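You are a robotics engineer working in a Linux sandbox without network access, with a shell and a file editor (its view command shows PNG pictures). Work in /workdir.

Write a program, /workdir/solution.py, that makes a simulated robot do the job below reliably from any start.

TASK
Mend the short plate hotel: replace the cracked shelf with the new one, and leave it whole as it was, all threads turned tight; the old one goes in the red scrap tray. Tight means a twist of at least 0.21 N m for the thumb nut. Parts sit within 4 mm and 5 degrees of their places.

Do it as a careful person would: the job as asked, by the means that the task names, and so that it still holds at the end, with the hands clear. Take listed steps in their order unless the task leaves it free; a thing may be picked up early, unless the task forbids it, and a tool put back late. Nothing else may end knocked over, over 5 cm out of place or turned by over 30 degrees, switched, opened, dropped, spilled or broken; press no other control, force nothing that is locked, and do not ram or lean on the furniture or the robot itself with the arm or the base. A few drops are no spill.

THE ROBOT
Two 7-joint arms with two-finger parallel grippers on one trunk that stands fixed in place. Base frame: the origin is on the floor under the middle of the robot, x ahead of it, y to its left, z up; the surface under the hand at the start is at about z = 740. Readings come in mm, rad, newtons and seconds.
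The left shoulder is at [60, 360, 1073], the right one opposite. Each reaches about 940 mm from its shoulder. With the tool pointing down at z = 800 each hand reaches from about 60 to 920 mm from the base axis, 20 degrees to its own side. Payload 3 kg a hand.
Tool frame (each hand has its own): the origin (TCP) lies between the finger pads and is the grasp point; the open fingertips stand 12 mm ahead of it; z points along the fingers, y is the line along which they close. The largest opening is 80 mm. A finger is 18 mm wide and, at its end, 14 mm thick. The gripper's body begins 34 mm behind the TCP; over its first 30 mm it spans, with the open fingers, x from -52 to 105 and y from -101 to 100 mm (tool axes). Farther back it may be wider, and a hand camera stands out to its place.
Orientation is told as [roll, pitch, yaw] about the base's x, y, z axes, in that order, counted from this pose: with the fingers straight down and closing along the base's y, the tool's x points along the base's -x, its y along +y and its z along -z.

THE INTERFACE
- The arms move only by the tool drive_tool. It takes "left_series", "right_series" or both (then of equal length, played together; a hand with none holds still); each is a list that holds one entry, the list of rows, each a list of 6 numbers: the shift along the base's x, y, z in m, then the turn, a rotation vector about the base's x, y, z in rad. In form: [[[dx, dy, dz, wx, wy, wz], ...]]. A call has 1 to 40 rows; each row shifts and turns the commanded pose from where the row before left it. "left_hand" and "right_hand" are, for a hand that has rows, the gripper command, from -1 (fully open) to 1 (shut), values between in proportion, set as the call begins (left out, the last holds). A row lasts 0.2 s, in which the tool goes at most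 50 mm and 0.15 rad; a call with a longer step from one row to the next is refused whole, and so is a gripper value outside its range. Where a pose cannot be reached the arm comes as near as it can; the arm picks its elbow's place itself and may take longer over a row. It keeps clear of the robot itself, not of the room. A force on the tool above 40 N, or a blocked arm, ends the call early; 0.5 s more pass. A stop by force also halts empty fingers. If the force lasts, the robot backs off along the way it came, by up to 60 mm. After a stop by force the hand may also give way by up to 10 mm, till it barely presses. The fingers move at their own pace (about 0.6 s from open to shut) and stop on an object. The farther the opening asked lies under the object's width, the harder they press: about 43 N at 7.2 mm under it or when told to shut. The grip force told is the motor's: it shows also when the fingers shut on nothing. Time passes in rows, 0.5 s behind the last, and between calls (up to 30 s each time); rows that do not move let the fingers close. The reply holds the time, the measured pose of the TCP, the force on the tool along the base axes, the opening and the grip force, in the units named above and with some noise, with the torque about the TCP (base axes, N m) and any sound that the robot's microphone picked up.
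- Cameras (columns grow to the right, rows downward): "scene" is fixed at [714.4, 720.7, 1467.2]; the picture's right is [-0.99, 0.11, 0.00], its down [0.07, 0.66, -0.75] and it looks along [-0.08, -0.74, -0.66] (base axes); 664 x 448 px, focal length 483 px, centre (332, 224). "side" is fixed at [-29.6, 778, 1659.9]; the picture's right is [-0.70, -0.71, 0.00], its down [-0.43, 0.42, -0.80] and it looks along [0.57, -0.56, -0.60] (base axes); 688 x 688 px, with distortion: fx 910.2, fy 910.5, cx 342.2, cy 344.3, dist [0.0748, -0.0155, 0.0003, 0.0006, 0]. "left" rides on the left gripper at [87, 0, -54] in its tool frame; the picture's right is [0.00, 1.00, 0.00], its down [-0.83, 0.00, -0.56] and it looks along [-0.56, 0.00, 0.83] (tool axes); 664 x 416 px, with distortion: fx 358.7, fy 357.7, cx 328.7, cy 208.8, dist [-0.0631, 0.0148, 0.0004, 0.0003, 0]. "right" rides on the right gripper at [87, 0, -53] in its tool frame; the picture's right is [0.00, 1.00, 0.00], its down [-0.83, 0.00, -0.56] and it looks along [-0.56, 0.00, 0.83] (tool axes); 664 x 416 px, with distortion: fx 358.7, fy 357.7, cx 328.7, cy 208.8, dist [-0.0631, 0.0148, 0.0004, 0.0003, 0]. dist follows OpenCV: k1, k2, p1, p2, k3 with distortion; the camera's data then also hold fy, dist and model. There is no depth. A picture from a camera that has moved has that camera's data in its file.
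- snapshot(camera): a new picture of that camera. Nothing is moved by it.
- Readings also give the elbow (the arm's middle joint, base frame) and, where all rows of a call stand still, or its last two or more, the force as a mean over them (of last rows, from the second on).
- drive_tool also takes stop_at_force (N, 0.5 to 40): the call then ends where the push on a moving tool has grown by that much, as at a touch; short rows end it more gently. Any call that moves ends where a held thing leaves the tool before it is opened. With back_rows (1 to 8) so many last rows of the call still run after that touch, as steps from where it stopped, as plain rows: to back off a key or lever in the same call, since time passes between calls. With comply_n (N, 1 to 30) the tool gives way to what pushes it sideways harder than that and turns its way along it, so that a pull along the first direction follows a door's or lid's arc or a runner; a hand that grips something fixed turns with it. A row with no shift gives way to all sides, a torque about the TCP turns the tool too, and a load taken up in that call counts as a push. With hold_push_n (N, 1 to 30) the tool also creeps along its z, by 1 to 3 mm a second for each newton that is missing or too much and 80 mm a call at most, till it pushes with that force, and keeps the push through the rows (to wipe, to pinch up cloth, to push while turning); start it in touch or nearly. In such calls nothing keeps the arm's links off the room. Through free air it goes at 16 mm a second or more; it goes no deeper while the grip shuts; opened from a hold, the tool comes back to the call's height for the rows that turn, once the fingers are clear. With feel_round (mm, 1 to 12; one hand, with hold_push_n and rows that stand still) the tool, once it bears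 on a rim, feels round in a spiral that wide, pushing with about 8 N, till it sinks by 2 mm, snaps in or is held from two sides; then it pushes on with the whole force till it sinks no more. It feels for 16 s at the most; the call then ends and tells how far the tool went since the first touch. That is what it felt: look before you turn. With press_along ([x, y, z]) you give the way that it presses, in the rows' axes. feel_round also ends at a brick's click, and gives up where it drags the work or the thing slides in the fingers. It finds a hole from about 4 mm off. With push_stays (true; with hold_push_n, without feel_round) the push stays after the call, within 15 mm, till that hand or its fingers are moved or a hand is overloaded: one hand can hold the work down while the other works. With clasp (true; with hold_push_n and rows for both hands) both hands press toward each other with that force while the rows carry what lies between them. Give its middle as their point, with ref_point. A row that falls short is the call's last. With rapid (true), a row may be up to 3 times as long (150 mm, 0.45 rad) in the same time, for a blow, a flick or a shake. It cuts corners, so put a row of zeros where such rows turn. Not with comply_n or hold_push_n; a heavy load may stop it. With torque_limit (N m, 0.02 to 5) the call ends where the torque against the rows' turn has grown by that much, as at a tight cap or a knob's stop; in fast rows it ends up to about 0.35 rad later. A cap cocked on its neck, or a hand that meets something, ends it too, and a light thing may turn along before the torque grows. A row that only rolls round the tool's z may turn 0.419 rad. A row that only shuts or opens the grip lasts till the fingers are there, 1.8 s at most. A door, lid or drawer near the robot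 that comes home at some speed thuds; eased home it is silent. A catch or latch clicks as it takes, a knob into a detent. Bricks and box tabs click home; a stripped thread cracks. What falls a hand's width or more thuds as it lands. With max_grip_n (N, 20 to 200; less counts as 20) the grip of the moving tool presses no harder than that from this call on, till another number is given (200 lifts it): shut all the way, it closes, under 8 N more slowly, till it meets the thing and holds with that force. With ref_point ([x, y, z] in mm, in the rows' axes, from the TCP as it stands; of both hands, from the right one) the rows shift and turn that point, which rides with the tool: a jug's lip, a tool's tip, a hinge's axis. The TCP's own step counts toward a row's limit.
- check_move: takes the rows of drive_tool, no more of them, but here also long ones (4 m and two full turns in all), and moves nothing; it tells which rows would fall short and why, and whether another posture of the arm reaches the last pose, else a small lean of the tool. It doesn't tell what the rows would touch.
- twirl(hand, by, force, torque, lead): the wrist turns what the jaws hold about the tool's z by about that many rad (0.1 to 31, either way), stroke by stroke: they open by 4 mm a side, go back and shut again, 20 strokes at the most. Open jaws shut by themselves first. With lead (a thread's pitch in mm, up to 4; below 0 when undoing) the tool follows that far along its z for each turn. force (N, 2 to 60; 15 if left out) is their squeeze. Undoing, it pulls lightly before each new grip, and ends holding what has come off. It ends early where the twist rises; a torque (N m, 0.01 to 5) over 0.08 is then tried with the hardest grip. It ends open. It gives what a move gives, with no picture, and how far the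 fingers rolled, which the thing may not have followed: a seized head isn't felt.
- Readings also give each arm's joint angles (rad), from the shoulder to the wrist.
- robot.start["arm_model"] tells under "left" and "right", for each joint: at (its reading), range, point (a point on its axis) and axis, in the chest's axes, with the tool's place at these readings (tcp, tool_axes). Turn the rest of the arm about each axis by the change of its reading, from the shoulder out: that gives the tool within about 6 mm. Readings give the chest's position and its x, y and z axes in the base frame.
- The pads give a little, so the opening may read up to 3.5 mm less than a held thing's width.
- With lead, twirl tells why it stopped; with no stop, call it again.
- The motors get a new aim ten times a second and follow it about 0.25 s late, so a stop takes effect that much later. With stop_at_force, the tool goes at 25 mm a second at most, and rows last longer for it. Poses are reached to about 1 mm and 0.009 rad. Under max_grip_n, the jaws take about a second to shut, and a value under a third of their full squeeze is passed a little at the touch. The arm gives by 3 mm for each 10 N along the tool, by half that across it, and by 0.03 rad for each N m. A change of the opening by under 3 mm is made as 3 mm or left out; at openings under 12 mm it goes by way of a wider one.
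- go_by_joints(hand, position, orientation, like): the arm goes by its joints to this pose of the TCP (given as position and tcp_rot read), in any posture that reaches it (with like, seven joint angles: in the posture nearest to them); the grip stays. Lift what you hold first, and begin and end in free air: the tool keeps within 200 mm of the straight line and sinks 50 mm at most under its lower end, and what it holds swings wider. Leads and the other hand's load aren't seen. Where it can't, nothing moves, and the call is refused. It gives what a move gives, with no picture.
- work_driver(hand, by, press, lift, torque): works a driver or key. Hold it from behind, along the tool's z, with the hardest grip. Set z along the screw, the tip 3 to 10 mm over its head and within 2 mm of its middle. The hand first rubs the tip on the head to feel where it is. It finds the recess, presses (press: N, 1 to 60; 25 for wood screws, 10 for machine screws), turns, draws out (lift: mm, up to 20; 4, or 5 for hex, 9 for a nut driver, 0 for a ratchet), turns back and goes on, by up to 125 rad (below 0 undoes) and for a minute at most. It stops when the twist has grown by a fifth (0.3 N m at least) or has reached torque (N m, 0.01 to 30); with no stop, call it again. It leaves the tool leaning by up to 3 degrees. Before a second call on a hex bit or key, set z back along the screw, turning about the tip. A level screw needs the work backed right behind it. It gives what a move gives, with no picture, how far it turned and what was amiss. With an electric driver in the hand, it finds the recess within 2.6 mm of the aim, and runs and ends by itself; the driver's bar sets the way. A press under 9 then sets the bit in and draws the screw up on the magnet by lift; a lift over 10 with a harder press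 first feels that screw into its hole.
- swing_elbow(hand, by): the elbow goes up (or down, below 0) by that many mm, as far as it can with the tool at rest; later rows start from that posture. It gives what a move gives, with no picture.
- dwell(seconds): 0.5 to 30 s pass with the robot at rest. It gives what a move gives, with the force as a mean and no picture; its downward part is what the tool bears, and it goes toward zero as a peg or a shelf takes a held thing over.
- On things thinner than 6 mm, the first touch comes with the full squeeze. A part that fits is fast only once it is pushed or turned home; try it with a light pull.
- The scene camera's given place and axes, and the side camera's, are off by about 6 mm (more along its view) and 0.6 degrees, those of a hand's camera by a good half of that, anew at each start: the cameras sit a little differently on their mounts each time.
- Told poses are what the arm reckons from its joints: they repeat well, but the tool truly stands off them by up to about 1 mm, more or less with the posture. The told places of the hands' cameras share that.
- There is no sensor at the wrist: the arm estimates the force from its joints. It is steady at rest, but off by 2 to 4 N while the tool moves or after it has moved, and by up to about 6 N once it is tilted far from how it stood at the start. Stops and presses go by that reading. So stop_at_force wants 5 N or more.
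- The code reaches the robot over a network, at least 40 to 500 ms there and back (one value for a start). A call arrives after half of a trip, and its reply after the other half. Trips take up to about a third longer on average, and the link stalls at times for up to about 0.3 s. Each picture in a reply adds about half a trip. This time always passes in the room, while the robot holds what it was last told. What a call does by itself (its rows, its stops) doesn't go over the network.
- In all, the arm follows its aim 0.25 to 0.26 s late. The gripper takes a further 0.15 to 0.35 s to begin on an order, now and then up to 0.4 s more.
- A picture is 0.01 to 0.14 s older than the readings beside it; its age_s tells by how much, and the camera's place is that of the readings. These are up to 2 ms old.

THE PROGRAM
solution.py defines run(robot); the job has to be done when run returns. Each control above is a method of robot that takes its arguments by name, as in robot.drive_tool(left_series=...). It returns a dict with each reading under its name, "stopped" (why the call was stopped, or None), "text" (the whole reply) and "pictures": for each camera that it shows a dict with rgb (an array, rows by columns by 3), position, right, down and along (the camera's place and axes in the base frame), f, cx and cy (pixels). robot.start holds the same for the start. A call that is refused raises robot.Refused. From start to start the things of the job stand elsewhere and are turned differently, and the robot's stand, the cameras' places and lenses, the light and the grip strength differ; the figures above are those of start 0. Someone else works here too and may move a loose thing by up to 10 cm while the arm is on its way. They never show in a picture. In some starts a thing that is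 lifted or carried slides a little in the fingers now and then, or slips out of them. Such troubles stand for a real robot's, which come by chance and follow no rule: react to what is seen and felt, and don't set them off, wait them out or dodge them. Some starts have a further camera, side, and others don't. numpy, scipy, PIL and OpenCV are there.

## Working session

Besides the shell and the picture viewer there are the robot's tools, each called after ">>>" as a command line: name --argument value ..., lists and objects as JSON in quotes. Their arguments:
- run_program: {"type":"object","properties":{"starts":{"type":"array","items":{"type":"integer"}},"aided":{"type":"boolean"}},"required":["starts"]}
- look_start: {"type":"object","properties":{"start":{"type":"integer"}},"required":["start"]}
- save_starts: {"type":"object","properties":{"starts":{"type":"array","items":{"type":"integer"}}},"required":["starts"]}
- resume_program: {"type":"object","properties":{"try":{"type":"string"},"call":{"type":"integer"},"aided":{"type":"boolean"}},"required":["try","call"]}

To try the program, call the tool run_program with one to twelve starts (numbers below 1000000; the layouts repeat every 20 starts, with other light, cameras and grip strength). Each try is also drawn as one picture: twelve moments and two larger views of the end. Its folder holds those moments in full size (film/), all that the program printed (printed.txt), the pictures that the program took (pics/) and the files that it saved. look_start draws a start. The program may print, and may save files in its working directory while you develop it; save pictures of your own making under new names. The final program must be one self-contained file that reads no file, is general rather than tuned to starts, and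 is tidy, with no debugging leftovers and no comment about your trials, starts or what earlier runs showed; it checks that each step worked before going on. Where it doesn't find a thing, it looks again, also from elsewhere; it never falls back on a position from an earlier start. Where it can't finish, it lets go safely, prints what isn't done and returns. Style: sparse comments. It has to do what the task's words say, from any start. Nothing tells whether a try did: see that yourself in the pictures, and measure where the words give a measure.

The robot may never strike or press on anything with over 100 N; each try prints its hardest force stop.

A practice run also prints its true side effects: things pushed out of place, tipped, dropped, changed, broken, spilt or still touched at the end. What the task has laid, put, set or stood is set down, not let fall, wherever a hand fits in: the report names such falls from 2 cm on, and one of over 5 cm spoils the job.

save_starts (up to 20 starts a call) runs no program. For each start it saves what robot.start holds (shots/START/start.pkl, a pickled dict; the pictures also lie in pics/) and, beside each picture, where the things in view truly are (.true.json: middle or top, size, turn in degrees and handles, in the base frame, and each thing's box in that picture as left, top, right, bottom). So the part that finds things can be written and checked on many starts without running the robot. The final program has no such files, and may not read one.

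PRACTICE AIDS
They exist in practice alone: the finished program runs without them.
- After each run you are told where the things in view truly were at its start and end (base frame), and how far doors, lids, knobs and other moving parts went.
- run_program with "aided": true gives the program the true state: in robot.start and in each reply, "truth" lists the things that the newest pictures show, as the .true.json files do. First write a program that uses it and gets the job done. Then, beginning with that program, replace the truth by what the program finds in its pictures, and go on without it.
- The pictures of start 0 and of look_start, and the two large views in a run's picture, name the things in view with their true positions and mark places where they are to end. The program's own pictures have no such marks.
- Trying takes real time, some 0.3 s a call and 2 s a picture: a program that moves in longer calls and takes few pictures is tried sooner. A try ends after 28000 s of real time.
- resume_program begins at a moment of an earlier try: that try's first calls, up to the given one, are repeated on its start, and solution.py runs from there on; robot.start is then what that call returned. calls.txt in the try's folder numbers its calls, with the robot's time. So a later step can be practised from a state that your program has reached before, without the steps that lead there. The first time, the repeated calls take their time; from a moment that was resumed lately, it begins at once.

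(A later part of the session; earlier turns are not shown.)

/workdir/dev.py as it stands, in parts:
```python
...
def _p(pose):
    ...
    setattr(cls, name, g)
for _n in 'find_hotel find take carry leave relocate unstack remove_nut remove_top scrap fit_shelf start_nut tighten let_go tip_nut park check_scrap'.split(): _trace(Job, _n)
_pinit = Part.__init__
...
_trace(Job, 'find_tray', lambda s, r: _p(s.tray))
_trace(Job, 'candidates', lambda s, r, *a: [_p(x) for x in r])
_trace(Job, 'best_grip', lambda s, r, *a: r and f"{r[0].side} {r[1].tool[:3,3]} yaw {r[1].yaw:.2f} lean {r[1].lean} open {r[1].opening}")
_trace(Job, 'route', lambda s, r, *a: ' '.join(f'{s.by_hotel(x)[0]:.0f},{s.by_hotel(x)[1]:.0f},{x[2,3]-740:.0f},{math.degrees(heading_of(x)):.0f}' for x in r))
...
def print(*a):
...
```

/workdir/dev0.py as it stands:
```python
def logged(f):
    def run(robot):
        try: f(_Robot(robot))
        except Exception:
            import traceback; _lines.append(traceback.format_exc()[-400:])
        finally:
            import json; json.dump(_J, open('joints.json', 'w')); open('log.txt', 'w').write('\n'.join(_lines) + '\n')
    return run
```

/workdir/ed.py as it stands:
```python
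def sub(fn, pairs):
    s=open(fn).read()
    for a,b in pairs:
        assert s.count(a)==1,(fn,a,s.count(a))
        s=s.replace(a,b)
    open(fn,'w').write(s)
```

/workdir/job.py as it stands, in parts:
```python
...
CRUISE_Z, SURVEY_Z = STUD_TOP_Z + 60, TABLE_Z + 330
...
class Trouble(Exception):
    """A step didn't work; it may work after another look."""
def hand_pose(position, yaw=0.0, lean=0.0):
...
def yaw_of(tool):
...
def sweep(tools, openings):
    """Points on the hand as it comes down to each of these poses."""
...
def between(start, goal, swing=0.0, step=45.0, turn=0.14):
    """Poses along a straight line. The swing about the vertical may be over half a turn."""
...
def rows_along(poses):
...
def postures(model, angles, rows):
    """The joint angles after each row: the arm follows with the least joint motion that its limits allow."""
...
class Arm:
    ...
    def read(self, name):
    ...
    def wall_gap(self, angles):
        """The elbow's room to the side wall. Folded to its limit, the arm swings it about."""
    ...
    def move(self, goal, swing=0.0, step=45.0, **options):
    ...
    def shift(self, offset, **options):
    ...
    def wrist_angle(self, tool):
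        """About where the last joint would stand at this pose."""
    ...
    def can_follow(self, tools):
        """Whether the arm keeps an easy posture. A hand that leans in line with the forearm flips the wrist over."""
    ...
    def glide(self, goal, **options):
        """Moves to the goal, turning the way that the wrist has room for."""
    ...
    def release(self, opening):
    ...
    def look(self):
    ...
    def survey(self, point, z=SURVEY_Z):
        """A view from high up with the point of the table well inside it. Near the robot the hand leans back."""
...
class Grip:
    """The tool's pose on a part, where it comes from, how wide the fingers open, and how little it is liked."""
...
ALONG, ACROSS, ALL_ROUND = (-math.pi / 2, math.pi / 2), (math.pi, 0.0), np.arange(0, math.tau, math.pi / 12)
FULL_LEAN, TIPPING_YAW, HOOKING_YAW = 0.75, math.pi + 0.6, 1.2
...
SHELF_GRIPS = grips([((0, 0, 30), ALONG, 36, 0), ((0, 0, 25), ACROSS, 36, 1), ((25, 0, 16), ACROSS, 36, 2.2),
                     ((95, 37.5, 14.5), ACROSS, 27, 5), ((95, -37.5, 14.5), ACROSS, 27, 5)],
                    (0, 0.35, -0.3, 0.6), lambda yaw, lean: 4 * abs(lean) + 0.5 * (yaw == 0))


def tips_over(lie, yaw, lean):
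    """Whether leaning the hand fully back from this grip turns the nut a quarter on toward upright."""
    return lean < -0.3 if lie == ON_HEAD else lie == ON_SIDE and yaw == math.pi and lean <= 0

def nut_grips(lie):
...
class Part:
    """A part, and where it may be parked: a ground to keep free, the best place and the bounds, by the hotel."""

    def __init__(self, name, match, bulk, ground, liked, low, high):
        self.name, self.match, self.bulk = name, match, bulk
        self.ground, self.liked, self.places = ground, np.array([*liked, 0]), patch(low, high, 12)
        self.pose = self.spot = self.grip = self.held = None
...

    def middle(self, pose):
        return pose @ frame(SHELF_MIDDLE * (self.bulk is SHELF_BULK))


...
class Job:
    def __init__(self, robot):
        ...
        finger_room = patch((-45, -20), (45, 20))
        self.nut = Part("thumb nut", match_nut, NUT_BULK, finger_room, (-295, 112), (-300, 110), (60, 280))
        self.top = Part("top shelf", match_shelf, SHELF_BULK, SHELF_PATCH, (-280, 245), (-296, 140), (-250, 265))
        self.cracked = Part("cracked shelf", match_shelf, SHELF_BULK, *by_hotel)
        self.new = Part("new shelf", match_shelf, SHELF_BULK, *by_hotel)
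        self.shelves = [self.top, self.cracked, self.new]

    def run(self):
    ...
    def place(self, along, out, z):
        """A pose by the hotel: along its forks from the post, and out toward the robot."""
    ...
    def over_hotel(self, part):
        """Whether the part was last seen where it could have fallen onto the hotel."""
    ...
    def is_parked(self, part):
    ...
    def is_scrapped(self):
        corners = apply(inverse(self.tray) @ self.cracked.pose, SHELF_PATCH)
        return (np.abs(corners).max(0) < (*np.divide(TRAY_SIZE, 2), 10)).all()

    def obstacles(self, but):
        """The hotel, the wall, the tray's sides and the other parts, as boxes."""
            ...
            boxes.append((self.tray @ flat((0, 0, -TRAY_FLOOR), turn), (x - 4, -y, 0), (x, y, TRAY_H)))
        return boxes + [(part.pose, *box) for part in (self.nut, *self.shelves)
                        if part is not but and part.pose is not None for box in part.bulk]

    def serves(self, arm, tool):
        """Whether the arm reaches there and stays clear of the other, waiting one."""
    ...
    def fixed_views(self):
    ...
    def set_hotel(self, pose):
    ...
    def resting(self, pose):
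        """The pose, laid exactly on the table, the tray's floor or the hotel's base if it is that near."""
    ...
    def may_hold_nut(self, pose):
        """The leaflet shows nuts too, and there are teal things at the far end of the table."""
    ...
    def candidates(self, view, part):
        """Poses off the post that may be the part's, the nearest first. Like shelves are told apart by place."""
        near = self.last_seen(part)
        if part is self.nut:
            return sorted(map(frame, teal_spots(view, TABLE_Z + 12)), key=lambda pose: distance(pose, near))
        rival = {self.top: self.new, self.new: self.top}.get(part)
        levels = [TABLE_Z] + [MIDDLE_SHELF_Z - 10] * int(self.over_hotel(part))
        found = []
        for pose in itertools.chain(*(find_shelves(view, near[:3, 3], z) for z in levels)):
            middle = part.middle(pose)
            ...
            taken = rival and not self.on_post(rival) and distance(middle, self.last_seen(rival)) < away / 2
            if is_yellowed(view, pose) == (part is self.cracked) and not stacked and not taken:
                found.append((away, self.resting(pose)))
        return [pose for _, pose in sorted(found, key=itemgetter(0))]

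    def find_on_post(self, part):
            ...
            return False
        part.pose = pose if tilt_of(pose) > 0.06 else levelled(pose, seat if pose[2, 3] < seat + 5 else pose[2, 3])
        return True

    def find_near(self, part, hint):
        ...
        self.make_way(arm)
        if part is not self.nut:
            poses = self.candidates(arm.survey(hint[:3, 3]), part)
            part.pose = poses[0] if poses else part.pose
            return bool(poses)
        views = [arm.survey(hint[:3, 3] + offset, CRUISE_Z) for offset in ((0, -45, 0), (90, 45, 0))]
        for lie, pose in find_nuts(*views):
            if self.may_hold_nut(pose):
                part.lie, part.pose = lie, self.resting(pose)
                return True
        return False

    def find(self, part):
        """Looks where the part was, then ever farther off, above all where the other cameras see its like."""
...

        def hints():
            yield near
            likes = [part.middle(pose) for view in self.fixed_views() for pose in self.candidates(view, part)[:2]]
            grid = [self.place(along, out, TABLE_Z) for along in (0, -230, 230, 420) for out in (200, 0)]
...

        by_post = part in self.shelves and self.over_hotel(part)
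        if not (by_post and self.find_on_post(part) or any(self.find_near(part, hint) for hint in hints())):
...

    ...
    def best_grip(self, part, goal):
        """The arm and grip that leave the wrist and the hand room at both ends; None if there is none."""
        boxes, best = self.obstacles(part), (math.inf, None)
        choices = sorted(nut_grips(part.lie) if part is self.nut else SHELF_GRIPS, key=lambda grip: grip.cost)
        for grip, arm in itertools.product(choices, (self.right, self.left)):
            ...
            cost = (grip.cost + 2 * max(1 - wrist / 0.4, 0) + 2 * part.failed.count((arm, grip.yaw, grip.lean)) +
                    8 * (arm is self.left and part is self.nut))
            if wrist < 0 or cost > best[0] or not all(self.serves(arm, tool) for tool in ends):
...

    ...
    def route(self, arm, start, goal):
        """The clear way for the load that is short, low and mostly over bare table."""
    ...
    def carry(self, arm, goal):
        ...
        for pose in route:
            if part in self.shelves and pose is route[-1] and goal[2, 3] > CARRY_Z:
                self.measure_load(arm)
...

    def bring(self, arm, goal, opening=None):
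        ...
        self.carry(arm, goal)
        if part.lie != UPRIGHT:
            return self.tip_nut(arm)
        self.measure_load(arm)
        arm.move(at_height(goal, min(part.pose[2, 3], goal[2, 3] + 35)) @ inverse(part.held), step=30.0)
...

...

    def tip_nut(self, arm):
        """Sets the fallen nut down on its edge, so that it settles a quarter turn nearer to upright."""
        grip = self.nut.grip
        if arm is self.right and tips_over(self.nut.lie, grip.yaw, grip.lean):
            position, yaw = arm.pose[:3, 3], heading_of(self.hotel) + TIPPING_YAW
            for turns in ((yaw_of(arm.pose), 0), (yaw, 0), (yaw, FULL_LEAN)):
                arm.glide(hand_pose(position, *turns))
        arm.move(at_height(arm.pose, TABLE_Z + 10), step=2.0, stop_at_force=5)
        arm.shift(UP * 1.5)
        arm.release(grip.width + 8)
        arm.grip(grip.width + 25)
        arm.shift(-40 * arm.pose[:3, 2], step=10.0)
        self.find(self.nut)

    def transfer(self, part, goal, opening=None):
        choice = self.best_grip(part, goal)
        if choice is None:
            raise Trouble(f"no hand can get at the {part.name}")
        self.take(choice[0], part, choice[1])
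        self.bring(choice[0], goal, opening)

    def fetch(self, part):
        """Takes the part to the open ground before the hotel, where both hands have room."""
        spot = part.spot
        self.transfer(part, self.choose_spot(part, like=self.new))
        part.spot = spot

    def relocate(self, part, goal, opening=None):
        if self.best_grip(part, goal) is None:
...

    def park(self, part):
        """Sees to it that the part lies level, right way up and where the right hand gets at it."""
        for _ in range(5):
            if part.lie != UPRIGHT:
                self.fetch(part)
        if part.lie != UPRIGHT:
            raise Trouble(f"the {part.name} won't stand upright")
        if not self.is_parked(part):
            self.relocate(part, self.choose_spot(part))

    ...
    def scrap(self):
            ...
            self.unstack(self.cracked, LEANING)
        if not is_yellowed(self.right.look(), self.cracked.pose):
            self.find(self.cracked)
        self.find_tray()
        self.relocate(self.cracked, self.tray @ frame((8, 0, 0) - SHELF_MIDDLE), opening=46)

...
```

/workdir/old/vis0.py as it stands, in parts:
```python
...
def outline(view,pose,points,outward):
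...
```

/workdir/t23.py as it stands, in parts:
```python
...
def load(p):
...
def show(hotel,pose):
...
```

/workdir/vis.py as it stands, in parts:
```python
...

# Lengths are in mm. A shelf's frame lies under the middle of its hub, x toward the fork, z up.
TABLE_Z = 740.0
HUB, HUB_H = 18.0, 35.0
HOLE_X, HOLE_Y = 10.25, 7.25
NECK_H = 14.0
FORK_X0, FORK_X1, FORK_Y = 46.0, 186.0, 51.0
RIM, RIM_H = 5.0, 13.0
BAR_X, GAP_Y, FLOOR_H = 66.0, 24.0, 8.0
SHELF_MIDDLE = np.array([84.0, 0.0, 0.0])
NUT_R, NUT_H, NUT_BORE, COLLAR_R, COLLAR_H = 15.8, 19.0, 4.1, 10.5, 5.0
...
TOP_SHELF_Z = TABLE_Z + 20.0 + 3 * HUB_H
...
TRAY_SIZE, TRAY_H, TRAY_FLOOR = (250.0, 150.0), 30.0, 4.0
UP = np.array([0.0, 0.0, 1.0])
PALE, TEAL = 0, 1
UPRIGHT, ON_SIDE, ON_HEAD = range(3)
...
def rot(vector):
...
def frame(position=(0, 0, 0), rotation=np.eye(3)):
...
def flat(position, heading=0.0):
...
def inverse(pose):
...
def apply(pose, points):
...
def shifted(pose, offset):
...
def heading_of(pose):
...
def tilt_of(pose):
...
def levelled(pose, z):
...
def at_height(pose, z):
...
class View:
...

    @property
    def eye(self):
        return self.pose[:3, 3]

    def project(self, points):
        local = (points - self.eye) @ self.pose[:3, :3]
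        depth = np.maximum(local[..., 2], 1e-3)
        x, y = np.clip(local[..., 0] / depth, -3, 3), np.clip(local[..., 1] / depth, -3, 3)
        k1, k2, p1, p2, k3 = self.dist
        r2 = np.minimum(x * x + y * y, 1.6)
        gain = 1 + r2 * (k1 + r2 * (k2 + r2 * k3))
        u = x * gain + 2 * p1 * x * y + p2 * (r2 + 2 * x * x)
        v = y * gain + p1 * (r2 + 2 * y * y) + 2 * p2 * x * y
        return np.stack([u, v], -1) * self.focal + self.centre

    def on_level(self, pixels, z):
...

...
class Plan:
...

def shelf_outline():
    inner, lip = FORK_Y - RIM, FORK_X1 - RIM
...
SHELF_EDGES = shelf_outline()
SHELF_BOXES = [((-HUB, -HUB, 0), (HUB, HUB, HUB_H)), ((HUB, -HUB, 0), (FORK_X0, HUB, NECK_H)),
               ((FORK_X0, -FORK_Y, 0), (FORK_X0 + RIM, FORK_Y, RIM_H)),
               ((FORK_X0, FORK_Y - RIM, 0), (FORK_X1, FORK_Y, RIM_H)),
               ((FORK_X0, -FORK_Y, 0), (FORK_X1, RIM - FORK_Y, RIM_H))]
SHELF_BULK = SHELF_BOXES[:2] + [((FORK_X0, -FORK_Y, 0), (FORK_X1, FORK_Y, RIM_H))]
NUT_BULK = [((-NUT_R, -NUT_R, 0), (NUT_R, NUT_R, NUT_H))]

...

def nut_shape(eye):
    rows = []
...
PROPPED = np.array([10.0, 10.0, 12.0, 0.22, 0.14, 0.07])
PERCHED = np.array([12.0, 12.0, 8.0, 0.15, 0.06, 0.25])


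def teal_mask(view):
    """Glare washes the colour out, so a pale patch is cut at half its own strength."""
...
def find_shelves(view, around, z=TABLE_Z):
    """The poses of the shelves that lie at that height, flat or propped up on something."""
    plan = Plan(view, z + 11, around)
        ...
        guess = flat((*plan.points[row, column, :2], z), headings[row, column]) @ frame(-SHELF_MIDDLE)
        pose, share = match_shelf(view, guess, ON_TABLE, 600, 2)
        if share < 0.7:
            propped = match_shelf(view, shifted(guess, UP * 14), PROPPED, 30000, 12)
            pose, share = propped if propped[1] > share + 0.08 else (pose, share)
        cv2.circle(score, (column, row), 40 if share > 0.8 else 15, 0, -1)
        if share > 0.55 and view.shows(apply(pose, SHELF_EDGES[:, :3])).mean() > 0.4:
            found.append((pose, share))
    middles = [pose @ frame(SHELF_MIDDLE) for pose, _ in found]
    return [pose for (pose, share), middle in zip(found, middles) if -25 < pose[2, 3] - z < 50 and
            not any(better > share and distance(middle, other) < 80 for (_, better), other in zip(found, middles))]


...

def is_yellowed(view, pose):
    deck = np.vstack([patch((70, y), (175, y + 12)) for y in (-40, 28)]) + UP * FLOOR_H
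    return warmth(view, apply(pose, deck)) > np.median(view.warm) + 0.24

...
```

View /workdir/v/m.png

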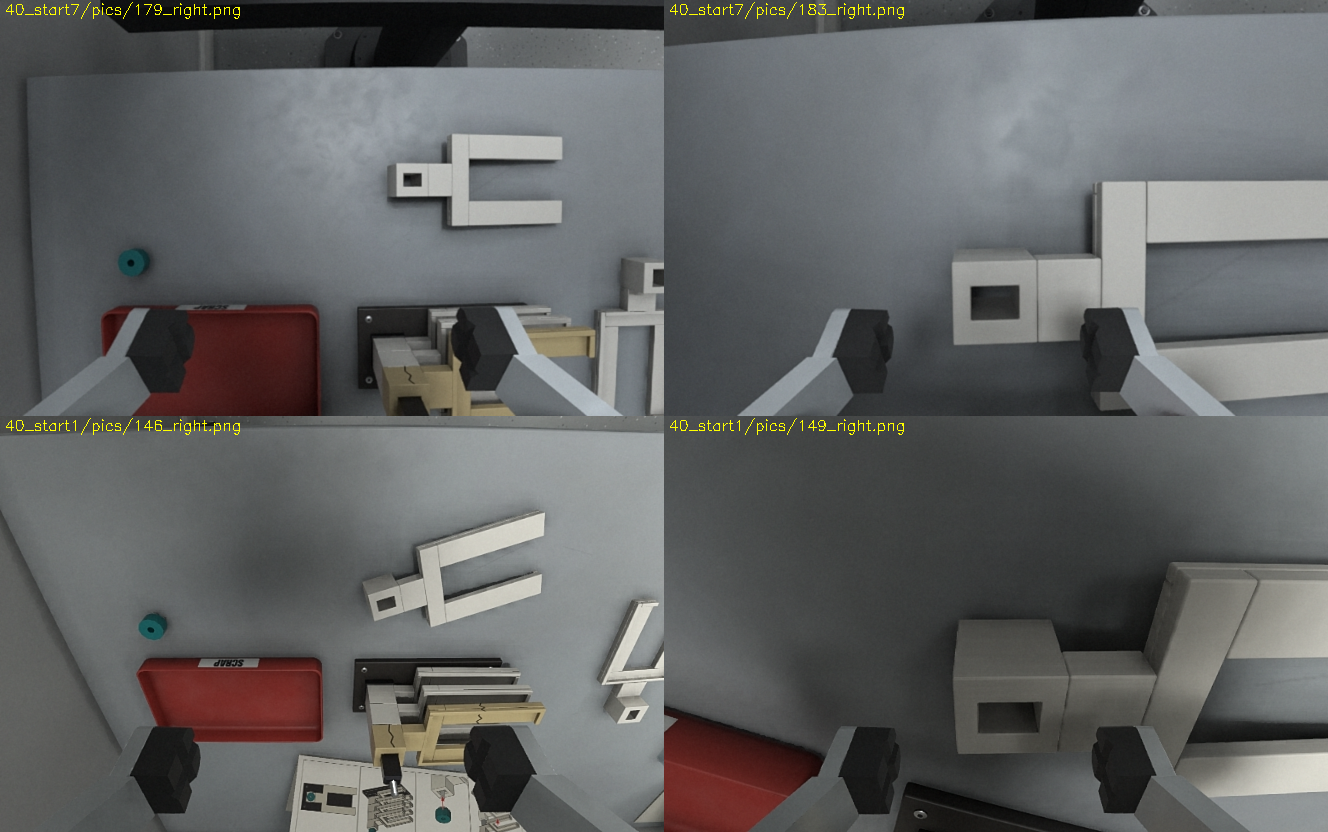

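```bash
cd /workdir && python3 - <<'E'
from ed import sub
s=open('vis.py').read()
a=s.index('def shelf_outline():'); b=s.index('SHELF_BOXES = [')
s=s[:a]+'''def outline(chains):
    """Edge points along chains of corners, each chain with its height and spacing."""
    rows = []
    for z, spacing, corners in chains:
        for a, b in zip(corners, corners[1:]):
            a, b = np.array([*a, z]), np.array([*b, z])
            length = np.linalg.norm(b - a)
            way = (b - a) / length
            for s in np.linspace(1.5, length - 1.5, int((length - 3) / spacing) + 1):
                rows.append([*(a + way * s), *np.cross(way, UP), PALE])
    return np.array(rows)


# A shape gives rows of (point, direction across the edge toward its weaker side, feature) and its solid boxes.
HOLE = HUB_H, 1.5, [(HOLE_X, HOLE_Y), (HOLE_X, -HOLE_Y), (-HOLE_X, -HOLE_Y), (-HOLE_X, HOLE_Y), (HOLE_X, HOLE_Y)]
SHELF_EDGES = outline([
    (HUB_H, 2.0, [(HUB, HUB), (-HUB, HUB), (-HUB, -HUB), (HUB, -HUB), (HUB, HUB)]),
    HOLE,
    (FLOOR_H, 4.0, [(LIP_X, -GAP_Y), (BAR_X, -GAP_Y), (BAR_X, GAP_Y), (LIP_X, GAP_Y)]),
    (RIM_H, 6.0, [(LIP_X, -GAP_Y), (LIP_X, -LIP_Y), (FORK_X0 + RIM, -LIP_Y), (FORK_X0 + RIM, LIP_Y),
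                  (LIP_X, LIP_Y), (LIP_X, GAP_Y)]),
    (RIM_H, 3.5, [(FORK_X1, GAP_Y), (FORK_X1, FORK_Y), (FORK_X0, FORK_Y), (FORK_X0, HUB)]),
    (RIM_H, 3.5, [(FORK_X0, -HUB), (FORK_X0, -FORK_Y), (FORK_X1, -FORK_Y), (FORK_X1, -GAP_Y)]),
    (NECK_H, 3.0, [(FORK_X0, HUB), (HUB, HUB)]),
    (NECK_H, 3.0, [(HUB, -HUB), (FORK_X0, -HUB)]),
])
UNDERSIDE_EDGES = outline([
    HOLE,
    (HUB_H, 2.0, [(FORK_X0, FORK_Y), (FORK_X0, HUB), (-HUB, HUB), (-HUB, -HUB), (FORK_X0, -HUB), (FORK_X0, -FORK_Y)]),
    (HUB_H, 4.0, [(FORK_X0, -FORK_Y), (FORK_X1, -FORK_Y), (FORK_X1, -GAP_Y), (BAR_X, -GAP_Y), (BAR_X, GAP_Y),
                  (FORK_X1, GAP_Y), (FORK_X1, FORK_Y), (FORK_X0, FORK_Y)]),
])
'''+s[b:]
open('vis.py','w').write(s)
sub('vis.py',[
("RIM, RIM_H = 5.0, 13.0\n","RIM, RIM_H = 5.0, 13.0\nLIP_X, LIP_Y = FORK_X1 - RIM, FORK_Y - RIM\n"),
("((FORK_X0, FORK_Y - RIM, 0), (FORK_X1, FORK_Y, RIM_H))","((FORK_X0, LIP_Y, 0), (FORK_X1, FORK_Y, RIM_H))"),
("(FORK_X1, RIM - FORK_Y, RIM_H))]","(FORK_X1, -LIP_Y, RIM_H))]"),
("NUT_BULK = [","UPTURNED_BULK = [(low, (*high[:2], HUB_H)) for low, high in SHELF_BULK]\nNUT_BULK = ["),
('''def nut_shape(eye):''','''def underside_shape(eye):
    return UNDERSIDE_EDGES, []


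def nut_shape(eye):'''),
("PERCHED = np.array([12.0, 12.0, 8.0, 0.15, 0.06, 0.25])\n",'''PERCHED = np.array([12.0, 12.0, 8.0, 0.15, 0.06, 0.25])
UPTURNED = np.array([12.0, 12.0, 4.0, 0.03, 0.03, 0.08])
ON_ITS_TIPS = frame(UP * 2.5, rot([0, math.atan2(HUB_H - RIM_H, FORK_X1 - HUB), 0]))
'''),
('''    """The poses of the shelves that lie at that height, flat or propped up on something."""''',
 '''    """The lies and poses of the shelves at that height: flat, propped up on something, or upturned."""'''),
('''        pose, share = match_shelf(view, guess, ON_TABLE, 600, 2)
        if share < 0.7:
            propped = match_shelf(view, shifted(guess, UP * 14), PROPPED, 30000, 12)
            pose, share = propped if propped[1] > share + 0.08 else (pose, share)
        cv2.circle(score, (column, row), 40 if share > 0.8 else 15, 0, -1)
        if share > 0.55 and view.shows(apply(pose, SHELF_EDGES[:, :3])).mean() > 0.4:
            found.append((pose, share))
    middles = [pose @ frame(SHELF_MIDDLE) for pose, _ in found]
    return [pose for (pose, share), middle in zip(found, middles) if -25 < pose[2, 3] - z < 50 and
            not any(better > share and distance(middle, other) < 80 for (_, better), other in zip(found, middles))]
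''','''        lie, (pose, share) = UPRIGHT, match_shelf(view, guess, ON_TABLE, 600, 2)
        if share < 0.7:
            propped = match_shelf(view, shifted(guess, UP * 14), PROPPED, 30000, 12)
            pose, share = propped if propped[1] > share + 0.08 else (pose, share)
        if share < 0.8:
            upturned = fit(view, underside_shape, guess @ ON_ITS_TIPS, UPTURNED, 6000)
            if upturned[1] > max(share + 0.12, 0.75):
                lie, (pose, share) = ON_HEAD, upturned
        cv2.circle(score, (column, row), 40 if share > 0.8 else 15, 0, -1)
        if share > 0.55 and view.shows(apply(pose, SHELF_EDGES[:, :3])).mean() > 0.4:
            found.append((share, pose @ frame(SHELF_MIDDLE), lie, pose))
    return [(lie, pose) for share, middle, lie, pose in found if -25 < pose[2, 3] - z < 50 and
            not any(better > share and distance(middle, other) < 80 for better, other, _, _ in found)]
'''),
('''def is_yellowed(view, pose):
    deck = np.vstack([patch((70, y), (175, y + 12)) for y in (-40, 28)]) + UP * FLOOR_H
''','''def is_yellowed(view, lie, pose):
    deck = np.vstack([patch((70, y), (175, y + 12)) for y in (-40, 28)]) + UP * (FLOOR_H if lie == UPRIGHT else HUB_H)
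'''),
("# Lengths are in mm. A shelf's frame lies under the middle of its hub, x toward the fork, z up.",
 "# Lengths are in mm. Whichever way up a shelf lies, its frame is under the middle of its hub, x toward the fork."),
])
sub('job.py',[
('''lambda yaw, lean: 4 * abs(lean) + 0.5 * (yaw == 0))
''','''lambda yaw, lean: 4 * abs(lean) + 0.5 * (yaw == 0))
TURNING = Grip((0, 0, 20), math.pi, 36, 0.85, cost=-9, standoff=(-30, 0, 38))
UPTURNED_GRIPS = [TURNING] + grips([((0, 0, 26), ACROSS, 36, 0), ((25, 0, 28), ACROSS, 36, 1),
                                    ((95, 37.5, 33), ACROSS, 27, 5), ((95, -37.5, 33), ACROSS, 27, 5)],
                                   (0, 0.35, -0.2), lambda yaw, lean: 4 * abs(lean))
'''),
('''    def __init__(self, name, match, bulk, ground, liked, low, high):
        self.name, self.match, self.bulk = name, match, bulk
''','''    def __init__(self, name, is_shelf, ground, liked, low, high):
        self.name, self.is_shelf, self.match = name, is_shelf, match_shelf if is_shelf else match_nut
'''),
('''    def middle(self, pose):
        return pose @ frame(SHELF_MIDDLE * (self.bulk is SHELF_BULK))
''','''    @property
    def bulk(self):
        if not self.is_shelf:
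            return NUT_BULK
        return SHELF_BULK if self.lie == UPRIGHT else UPTURNED_BULK

    @property
    def grips(self):
        if not self.is_shelf:
            return nut_grips(self.lie)
        return SHELF_GRIPS if self.lie == UPRIGHT else UPTURNED_GRIPS

    def middle(self, pose):
        return pose @ frame(SHELF_MIDDLE * self.is_shelf)
'''),
('Part("thumb nut", match_nut, NUT_BULK,','Part("thumb nut", False,'),
('Part("top shelf", match_shelf, SHELF_BULK,','Part("top shelf", True,'),
('Part("cracked shelf", match_shelf, SHELF_BULK,','Part("cracked shelf", True,'),
('Part("new shelf", match_shelf, SHELF_BULK,','Part("new shelf", True,'),
("        self.shelves = [self.top, self.cracked, self.new]\n",""),
("for part in (self.nut, *self.shelves)","for part in (self.nut, self.top, self.cracked, self.new)"),
("by_post = part in self.shelves and self.over_hotel(part)","by_post = part.is_shelf and self.over_hotel(part)"),
("if part in self.shelves and pose is route[-1]","if part.is_shelf and pose is route[-1]"),
("choices = sorted(nut_grips(part.lie) if part is self.nut else SHELF_GRIPS, key=lambda grip: grip.cost)","choices = sorted(part.grips, key=lambda grip: grip.cost)"),
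('''        """Poses off the post that may be the part's, the nearest first. Like shelves are told apart by place."""''',
 '''        """Lies and poses off the post that may be the part's, nearest first. Like shelves are told apart by place."""'''),
('''            return sorted(map(frame, teal_spots(view, TABLE_Z + 12)), key=lambda pose: distance(pose, near))
''','''            spots = sorted(map(frame, teal_spots(view, TABLE_Z + 12)), key=lambda pose: distance(pose, near))
            return [(UPRIGHT, spot) for spot in spots]
'''),
("for pose in itertools.chain(*(find_shelves(","for lie, pose in itertools.chain(*(find_shelves("),
('''            if is_yellowed(view, pose) == (part is self.cracked) and not stacked and not taken:
                found.append((away, self.resting(pose)))
        return [pose for _, pose in sorted(found, key=itemgetter(0))]
''','''            if is_yellowed(view, lie, pose) == (part is self.cracked) and not stacked and not taken:
                found.append((away, lie, pose))
        return [(lie, pose) for _, lie, pose in sorted(found, key=itemgetter(0))]
'''),
('''        if part is not self.nut:
            poses = self.candidates(arm.survey(hint[:3, 3]), part)
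            part.pose = poses[0] if poses else part.pose
            return bool(poses)
        views = [arm.survey(hint[:3, 3] + offset, CRUISE_Z) for offset in ((0, -45, 0), (90, 45, 0))]
        for lie, pose in find_nuts(*views):
            if self.may_hold_nut(pose):
                part.lie, part.pose = lie, self.resting(pose)
                return True
        return False
''','''        if part.is_shelf:
            found = self.candidates(arm.survey(hint[:3, 3]), part)
        else:
            views = [arm.survey(hint[:3, 3] + offset, CRUISE_Z) for offset in ((0, -45, 0), (90, 45, 0))]
            found = [(lie, pose) for lie, pose in find_nuts(*views) if self.may_hold_nut(pose)]
        if found:
            part.lie, part.pose = found[0][0], self.resting(found[0][1])
        return bool(found)
'''),
("for view in self.fixed_views() for pose in self.candidates(view, part)[:2]]","for view in self.fixed_views() for _, pose in self.candidates(view, part)[:2]]"),
('''        part.pose = pose if tilt_of(pose) > 0.06 else''','''        part.lie = UPRIGHT
        part.pose = pose if tilt_of(pose) > 0.06 else'''),
('''        if part.lie != UPRIGHT:
            return self.tip_nut(arm)
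''','''        if part.lie != UPRIGHT:
            return self.turn_over(arm)
'''),
('''    def tip_nut(self, arm):
        """Sets the fallen nut down on its edge, so that it settles a quarter turn nearer to upright."""
        grip = self.nut.grip
        if arm is self.right and tips_over(self.nut.lie, grip.yaw, grip.lean):
            position, yaw = arm.pose[:3, 3], heading_of(self.hotel) + TIPPING_YAW
            for turns in ((yaw_of(arm.pose), 0), (yaw, 0), (yaw, FULL_LEAN)):
                arm.glide(hand_pose(position, *turns))
        arm.move(at_height(arm.pose, TABLE_Z + 10), step=2.0, stop_at_force=5)
        arm.shift(UP * 1.5)
        arm.release(grip.width + 8)
        arm.grip(grip.width + 25)
        arm.shift(-40 * arm.pose[:3, 2], step=10.0)
        self.find(self.nut)
''','''    def tip_nut(self, arm):
        """Leans the hand back, so that the nut will settle a quarter turn nearer to upright."""
        position, yaw = arm.pose[:3, 3], heading_of(self.hotel) + TIPPING_YAW
        for turns in ((yaw_of(arm.pose), 0), (yaw, 0), (yaw, FULL_LEAN)):
            arm.glide(hand_pose(position, *turns))

    def swing_shelf(self, arm):
        """Swings the fork under the hub onto its tips. About them the shelf comes down, pivoting in the fingers."""
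        tips = levelled(arm.load.pose, TABLE_Z + 2)
        for lean in (TURNING.lean, -1.1):
            arm.move(tips @ hand_pose(UP * (FORK_X1 + 25), math.pi, lean))
        for turn, lean in np.linspace((0.3, -1.1), (1.45, 0), 8):
            arm.move(tips @ hand_pose(rot([0, turn, 0]) @ UP * FORK_X1, math.pi, lean), step=8.0)

    def turn_over(self, arm):
        """Sets down a part that was picked up on its side or head, nearer to upright where the grip allows."""
        part, grip = arm.load, arm.load.grip
        if grip is TURNING:
            self.swing_shelf(arm)
        elif part is self.nut and arm is self.right and tips_over(part.lie, grip.yaw, grip.lean):
            self.tip_nut(arm)
        arm.move(at_height(arm.pose, TABLE_Z + 10), step=2.0, stop_at_force=5)
        arm.shift(UP * 1.5)
        arm.release(grip.width + 8)
        arm.grip(grip.width + 25)
        arm.shift(-40 * arm.pose[:3, 2], step=10.0)
        self.find(part)
'''),
('''    def park(self, part):
        """Sees to it that the part lies level, right way up and where the right hand gets at it."""
        for _ in range(5):
            if part.lie != UPRIGHT:
                self.fetch(part)
        if part.lie != UPRIGHT:
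            raise Trouble(f"the {part.name} won't stand upright")
        if not self.is_parked(part):
''','''    def set_upright(self, part):
        for _ in range(5):
            if part.lie != UPRIGHT:
                self.fetch(part)
        if part.lie != UPRIGHT:
            raise Trouble(f"the {part.name} won't stand upright")

    def park(self, part):
        """Sees to it that the part lies level, right way up and where the right hand gets at it."""
        self.set_upright(part)
        if not self.is_parked(part):
'''),
('''        if not is_yellowed(self.right.look(), self.cracked.pose):
            self.find(self.cracked)
''','''        if not is_yellowed(self.right.look(), self.cracked.lie, self.cracked.pose):
            self.find(self.cracked)
        self.set_upright(self.cracked)
'''),
('''        return (np.abs(corners).max(0) < (*np.divide(TRAY_SIZE, 2), 10)).all()''',
 '''        return self.cracked.lie == UPRIGHT and (np.abs(corners).max(0) < (*np.divide(TRAY_SIZE, 2), 10)).all()'''),
("                    8 * (arm is self.left and part is self.nut))","                    8 * (arm is self.left and (part is self.nut or grip is TURNING)))"),
])
s=open('dev.py').read()
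s=s.replace("[_p(x) for x in r])\n_trace(Job, 'best_grip'","[f'lie{l} ' + _p(x) for l, x in r])\n_trace(Job, 'best_grip'").replace("tip_nut park","tip_nut swing_shelf turn_over park")
open('dev.py','w').write(s)
E
cat > t26.py <<'E'
from t23 import *
import glob
_fit=fit; last=[]
def fit(v,shape,*a,**k):
    r=_fit(v,shape,*a,**k)
    last.append((shape.__name__[:3],round(r[1],2))); return r
for d,post in (('040_start7',(575,-155)),('040_start1',(775,-105)),('040_start10',(675,-105)),('040_start3',(575,-205))):
    hotel=flat((*post,TOP_SHELF_Z),math.pi/2)
    for f in sorted(glob.glob(f'runs/{d}/pics/*right.png'))[-2:]:
        v=load(f[:-4]); last.clear()
        r=find_shelves(v,hotel[:3,3]+(-100,84,0))
        print(f[5:],[(l,show(hotel,p)) for l,p in r],last[:3])
E
python3 t26.py
```

```text
040_start7/pics/179_right.png [(2, '[ 14.5 201.4] z740 ypr [0.4 7.8 0.4]'), (0, '[307.  90.] z736 ypr [-89.6   0.4  -0.4]')] []
040_start7/pics/183_right.png [(2, '[ 17.3 199.4] z739 ypr [0.4 7.6 0.3]')] []
040_start1/pics/146_right.png [(2, '[-10.3 156.7] z742 ypr [15.4  7.8 -0.1]'), (0, '[383.3 -37.2] z739 ypr [94.9 -0.1  0.3]')] []
040_start1/pics/149_right.png [(2, '[ -9.4 157.7] z742 ypr [15.1  8.1 -0.5]')] []
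040_start10/pics/107_right.png [(0, '[286.5  52. ] z739 ypr [99.2  0.1  0.2]'), (2, '[-45.9 171.2] z741 ypr [29.1  7.2  0.1]')] []
040_start10/pics/110_right.png [(2, '[-47.2 172.6] z743 ypr [28.8  7.8 -0.3]')] []
040_start3/pics/104_right.png [(2, '[ -4.3 171.1] z748 ypr [18.2  7.3 -0.1]')] []
040_start3/pics/108_right.png [] []
```

```bash
cd /workdir && python3 - <<'E'
from ed import sub
sub('job.py',[
("                    8 * (arm is self.left and (part is self.nut or grip is TURNING)))","                    8 * (arm is self.left and part is self.nut))"),
('''math.pi, lean), step=8.0)
''','''math.pi, lean), step=8.0)
        arm.load.held = inverse(hand_pose(UP * 15))
'''),
])
E
cat vis.py job.py dev.py dev0.py exp7.py > solution.py && python3 -c "import solution"
```

```text
(no output)
```

>>> run_program --starts '[10,3]' --aided true

```text
start 10: the program ran to its end; ended at 613 s after 154 calls; force stops 0; side effects: none; picture: runs/041_start10/film.png
truly, at the start (base frame, mm): shelf middle [675.0, -21.0, 777.0], turned -90.0 degrees; shelf middle [675.0, -21.0, 812.0], turned -90.0 degrees; new shelf middle [542.0, 167.0, 757.0], turned 9.0 degrees; shelf middle [675.0, -20.0, 882.0], turned -90.0 degrees; thumb nut middle [675.0, -105.0, 910.0], turned -90.0 degrees; cracked shelf middle [675.0, -21.0, 847.0], turned -90.0 degrees; scrap top [695.0, -310.0, 744.0], turned -90.0 degrees; red scrap tray middle [695.0, -310.0, 755.0], turned -90.0 degrees
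truly, at the end (base frame, mm): shelf middle [675.0, -21.0, 776.0], turned -90.0 degrees; shelf middle [675.0, -21.0, 811.0], turned -90.0 degrees; new shelf middle [542.0, 167.0, 757.0], turned 9.0 degrees; shelf middle [626.0, -17.0, 838.0], turned -98.0 degrees; thumb nut middle [562.0, -400.0, 749.0], turned 89.0 degrees; cracked shelf middle [675.0, -21.0, 846.0], turned -90.0 degrees; scrap top [695.0, -310.0, 744.0], turned -90.0 degrees; leaflet middle [970.0, 37.0, 873.0], turned -81.0 degrees; red scrap tray middle [695.0, -310.0, 755.0], turned -90.0 degrees
Trying to off: DROP at [-42.  72.].
Trying to off: the top shelf is not where it was.
Trying to off: the top shelf is not where it was.
Trying to off: the top shelf is not where it was.
Trying to off: the top shelf is not where it was.

start 3: the program ran to its end; ended at 1570 s after 648 calls; force stops 0; side effects: none; picture: runs/041_start3/film.png
truly, at the start (base frame, mm): shelf middle [575.0, -121.0, 777.0], turned -90.0 degrees; shelf middle [575.0, -121.0, 812.0], turned -90.0 degrees; new shelf middle [530.0, 154.0, 757.0], turned 100.0 degrees; shelf middle [575.0, -121.0, 882.0], turned -90.0 degrees; thumb nut middle [575.0, -205.0, 910.0], turned -90.0 degrees; cracked shelf middle [575.0, -121.0, 847.0], turned -90.0 degrees; scrap top [595.0, -410.0, 744.0], turned -90.0 degrees; red scrap tray middle [595.0, -410.0, 755.0], turned -90.0 degrees
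truly, at the end (base frame, mm): shelf middle [575.0, -121.0, 776.0], turned -90.0 degrees; shelf middle [575.0, -121.0, 811.0], turned -90.0 degrees; new shelf middle [530.0, 154.0, 757.0], turned 100.0 degrees; shelf middle [396.0, -128.0, 749.0], turned -89.0 degrees; thumb nut middle [466.0, -500.0, 749.0], turned 89.0 degrees; cracked shelf middle [575.0, -121.0, 846.0], turned -90.0 degrees; scrap top [595.0, -410.0, 744.0], turned -90.0 degrees; blue well insert middle [540.0, 320.0, 753.0], turned -90.0 degrees; green well insert middle [615.0, 320.0, 753.0], turned -90.0 degrees; blue well insert middle [615.0, 392.0, 753.0], turned -90.0 degrees; deep lid middle [725.0, 395.0, 764.0], turned -88.0 degrees
Trying to off: DROP at [-56.  96.].
Trying to on: DROP at [-0.  1.].
Trying to off: DROP at [-42.  72.].
Trying to off: the top shelf won't stand upright.
Trying to off: the fingers met something on their way to the top shelf.
Trying to off: the top shelf won't stand upright.
Trying to off: the top shelf won't stand upright.
```

```bash
cd /workdir && grep -n "^>\|Trying\|best_grip\|find_near\| T shelf" runs/041_start3/log.txt | sed -n 14,75p | cut -c1-130; n=$(grep -n "> swing_shelf" runs/041_start3/log.txt | head -1 | cut -d: -f1); sed -n "$n,$((n+17))p" runs/041_start3/log.txt | cut -c1-150
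```

```text
90:Trying to off: DROP at [-56.  96.].
91:> let_go
93:> find top shelf
95:      T shelf [247.0, -266.0, 757.0] -26.0 0
105:  = find_near False lie 0 [ 479.4 -262.2  934.2] h90.2 t0.1
110:  = find_near False lie 0 [ 479.4 -262.2  934.2] h90.2 t0.1
113:  = find_near True lie 0 [ 326.1 -304.1  740. ] h154.4 t0.0
114:> park top shelf
117:> relocate top shelf 
118:  = best_grip right [ 0.  0. 30.] yaw -1.57 lean 0.35 open 58
119:  = best_grip right [ 0.  0. 30.] yaw -1.57 lean 0.35 open 58
120:> take right top shelf 
128:      T shelf [249.0, -266.0, 758.0] -26.0 0
130:> carry right 
135:      T shelf [347.0, -420.0, 813.0] -90.0 1
140:      T shelf [349.0, -419.0, 758.0] -90.0 0
143:> leave right  
147:      T shelf [347.0, -418.0, 757.0] -90.0 0
149:> fit_shelf top shelf  
150:> park top shelf
151:> take right top shelf 
161:> carry right 
168:      T shelf [456.0, -192.0, 952.0] -90.0 0
174:Trying to on: DROP at [-0.  1.].
175:> let_go
177:> find top shelf
179:      T shelf [568.0, -113.0, 895.0] -89.0 24
187:> fit_shelf top shelf  
188:> park top shelf
193:> relocate top shelf 
194:  = best_grip right [ 0.  0. 30.] yaw -1.57 lean 0.35 open 58
195:  = best_grip right [ 0.  0. 30.] yaw -1.57 lean 0.35 open 58
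196:> take right top shelf 
204:> carry right 
212:      T shelf [348.0, -418.0, 810.0] -90.0 0
219:> leave right  
223:      T shelf [348.0, -419.0, 757.0] -90.0 0
225:> take right top shelf 
235:> carry right 
245:      T shelf [576.0, -121.0, 952.0] -89.0 0
251:      T shelf [576.0, -121.0, 944.0] -90.0 1
258:> leave right 
263:> unstack top shelf 
267:> take right top shelf 
276:> carry right 
281:Trying to off: DROP at [-42.  72.].
282:> let_go
284:> find top shelf
286:      T shelf [352.0, -197.0, 749.0] -39.0 173
296:  = find_near False lie 0 [ 502.9 -247.9  934.3] h90.7 t0.3
301:  = find_near False lie 0 [ 502.9 -247.9  934.3] h90.7 t0.3
304:  = find_near True lie 2 [ 420.9 -252.2  743.8] h141.5 t7.2
305:> park top shelf
310:  = best_grip left [ 0.  0. 26.] yaw 3.14 lean 0 open 58
311:> take left top shelf 
320:> carry left 
325:> turn_over left
333:> find top shelf
337:      T shelf [394.0, -129.0, 749.0] -89.0 173
339:  = find_near True lie 2 [ 396.8 -215.2  745.3] h90.8 t7.6
342:  = best_grip left [ 0.  0. 26.] yaw 3.14 lean 0 open 58
343:> take left top shelf sed: -e expression #1, char 1: unknown command: ','
```

```bash
cd /workdir && grep "Trying\|best_grip\|find_near\|find_on_post\| T shelf" runs/041_start10/log.txt | tail -17 | cut -c1-130; python3 mont.py v/m.png 2 600 $(ls runs/041_start10/pics/*right.png | tail -4)
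```

```text
Trying to off: the top shelf is not where it was.
  = find_near False lie 0 [792.8 177.8 745.5] h-88.2 t6.7
  = find_near False lie 0 [792.8 177.8 745.5] h-88.2 t6.7
  = find_near False lie 0 [792.8 177.8 745.5] h-88.2 t6.7
  = find_near False lie 0 [792.8 177.8 745.5] h-88.2 t6.7
  = find_near False lie 0 [792.8 177.8 745.5] h-88.2 t6.7
  = find_near True lie 0 [772.3 170.2 759.5] h-81.7 t8.4
  = best_grip left [ 0.  0. 30.] yaw 1.57 lean -0.3 open 58
Trying to off: the top shelf is not where it was.
  = find_near False lie 0 [772.3 170.2 759.5] h-81.7 t8.4
  = find_near False lie 0 [772.3 170.2 759.5] h-81.7 t8.4
  = find_near False lie 0 [772.3 170.2 759.5] h-81.7 t8.4
  = find_near False lie 0 [772.3 170.2 759.5] h-81.7 t8.4
  = find_near False lie 0 [772.3 170.2 759.5] h-81.7 t8.4
  = find_near True lie 0 [773.2 170.3 759.2] h-81.7 t8.6
  = best_grip left [ 0.  0. 30.] yaw -1.57 lean 0.35 open 58
Trying to off: the top shelf is not where it was.
```

View /workdir/v/m.png

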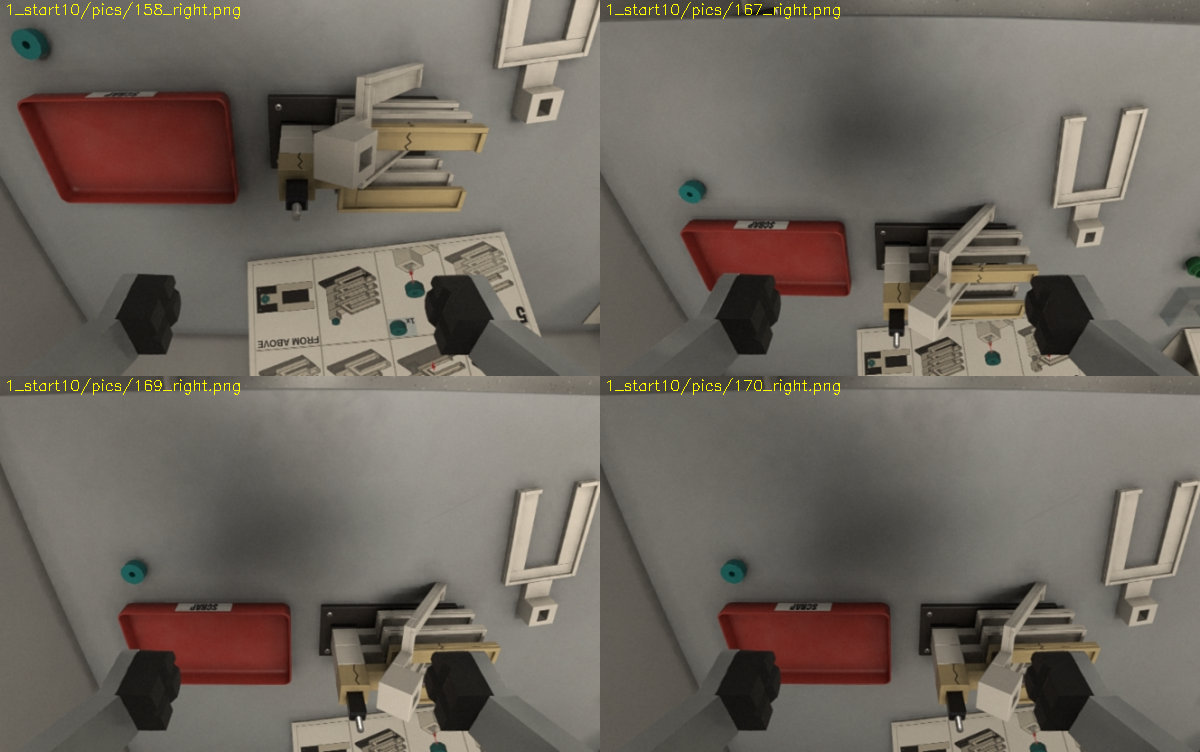

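```bash
cd /workdir && cat > t27.py <<'E'
from t23 import *
import pickle
class R: pass
def job(n,post):
    r=R(); r.start=pickle.load(open(f'shots/{n}/start.pkl','rb')); J=Job(r)
    J.set_hotel(flat((*post,TOP_SHELF_Z),math.pi/2)); J.tray=J.place(-205,-20,744); J.nut.pose=J.place(-295,112,740); return J
if __name__=='__main__':
  for n,post in ((3,(575,-205)),(4,(575,-105)),(10,(675,-105)),(1,(775,-105)),(7,(575,-155))):
    J=job(n,post); part=J.top; part.lie=ON_HEAD; goal=J.place(-10,180,740); part.pose=goal@ON_ITS_TIPS; arm=J.right
    ends=[part.pose@TURNING.tool, goal@TURNING.tool]
    pts=sweep(ends,(TURNING.opening,46))
    print(post,'wrist',[round(arm.wrist_angle(e),2) for e in ends],[J.serves(arm,e) for e in ends],'gap',round(clearance(pts,J.obstacles(part)),1),'low',[round(sweep([e],(58,))[:,2].min(),1) for e in ends],arm.can_follow(ends), J.best_grip(part,goal)[1] is TURNING)
E
python3 t27.py; grep -n "find_on_post" runs/041_start3/log.txt | cut -c1-120
```

```text
(575, -205) wrist [1.99, 1.98] [np.True_, np.True_] gap 25.0 low [np.float64(746.4), np.float64(744.0)] True False
(575, -105) wrist [2.21, 2.2] [np.True_, np.True_] gap 25.0 low [np.float64(746.4), np.float64(744.0)] True False
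(675, -105) wrist [2.09, 2.08] [np.True_, np.True_] gap 25.0 low [np.float64(746.4), np.float64(744.0)] True False
(775, -105) wrist [2.0, 2.0] [np.True_, np.True_] gap 25.0 low [np.float64(746.4), np.float64(744.0)] True False
(575, -155) wrist [2.1, 2.1] [np.True_, np.True_] gap 25.0 low [np.float64(746.4), np.float64(744.0)] True False
102:  = find_on_post False [ 479.4 -262.2  934.2] h90.2 t0.1
186:  = find_on_post True [ 567.8 -197.7  913.7] h91.4 t24.1
293:  = find_on_post False [ 502.9 -247.9  934.3] h90.7 t0.3
```

```bash
cd /workdir && cat > t28.py <<'E'
from t27 import *
for n,post in ((3,(575,-205)),(4,(575,-105)),(1,(775,-105))):
    J=job(n,post); arm=J.right
    if n==3: print(np.array(arm.model['range']).T)
    for name,tips in (('same',J.place(-10,180,742)),('reversed',J.place(-10,180,742)@flat((FORK_X1,0,0),math.pi))):
        key=[arm.first_pose,at_height(tips@TURNING.tool,CRUISE_Z),at_height(tips@TURNING.tool,815)]
        poses=arm.way(key)
        more=[tips@hand_pose(UP*211,math.pi,l) for l in (0.85,-1.1)]+[tips@hand_pose(rot([0,t,0])@UP*186,math.pi,l) for t,l in np.linspace((0.3,-1.1),(1.45,0),8)]
        k=len(poses)
        for m in more: poses+=between(poses[-1],m)[1:]
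        Q=np.array(list(postures(arm.model,arm.first_angles,rows_along(poses))))[k-2:]
        print(post,name,'wrist',round(arm.wrist_angle(key[2]),2),'min',Q.min(0),'max',Q.max(0),'wall',round(min(arm.wall_gap(q) for q in Q)))
E
python3 t28.py
```

```text
[[-2.9 -1.7 -2.9  0.1 -2.9 -0.6 -3.6]
 [ 2.9  1.7  2.9  3.   2.9  3.1  2.1]]
(575, -205) same wrist 1.98 min [-1.4 -1.1  0.1  2.3  0.   0.5  0.3] max [0.1 0.2 2.3 2.9 1.5 1.3 2.1] wall 155
(575, -205) reversed wrist -0.79 min [ 0.2 -0.2 -0.   2.  -0.7 -0.1 -2.7] max [ 0.7  0.7  0.7  2.8  1.9  1.7 -0.1] wall 171
(575, -105) same wrist 2.2 min [-1.2 -1.2  0.2  2.   0.1  0.6  0.4] max [0.3 0.2 2.2 2.8 1.7 1.6 2.1] wall 64
(575, -105) reversed wrist -0.66 min [-0.2 -0.  -0.4  1.6 -0.7 -0.1 -2.7] max [ 1.2  0.9  0.9  2.7  2.1  1.8 -0.2] wall 100
(775, -105) same wrist 2.0 min [ 0.1  0.2 -1.1  1.4 -0.2  0.7  0.7] max [1.5 1.1 0.2 2.2 1.3 1.5 2.1] wall 81
(775, -105) reversed wrist -0.89 min [-0.8  0.5  0.3  0.7 -0.8  0.1 -1.5] max [ 0.7  1.3  1.3  2.3  0.1  2.  -0.5] wall -98
```

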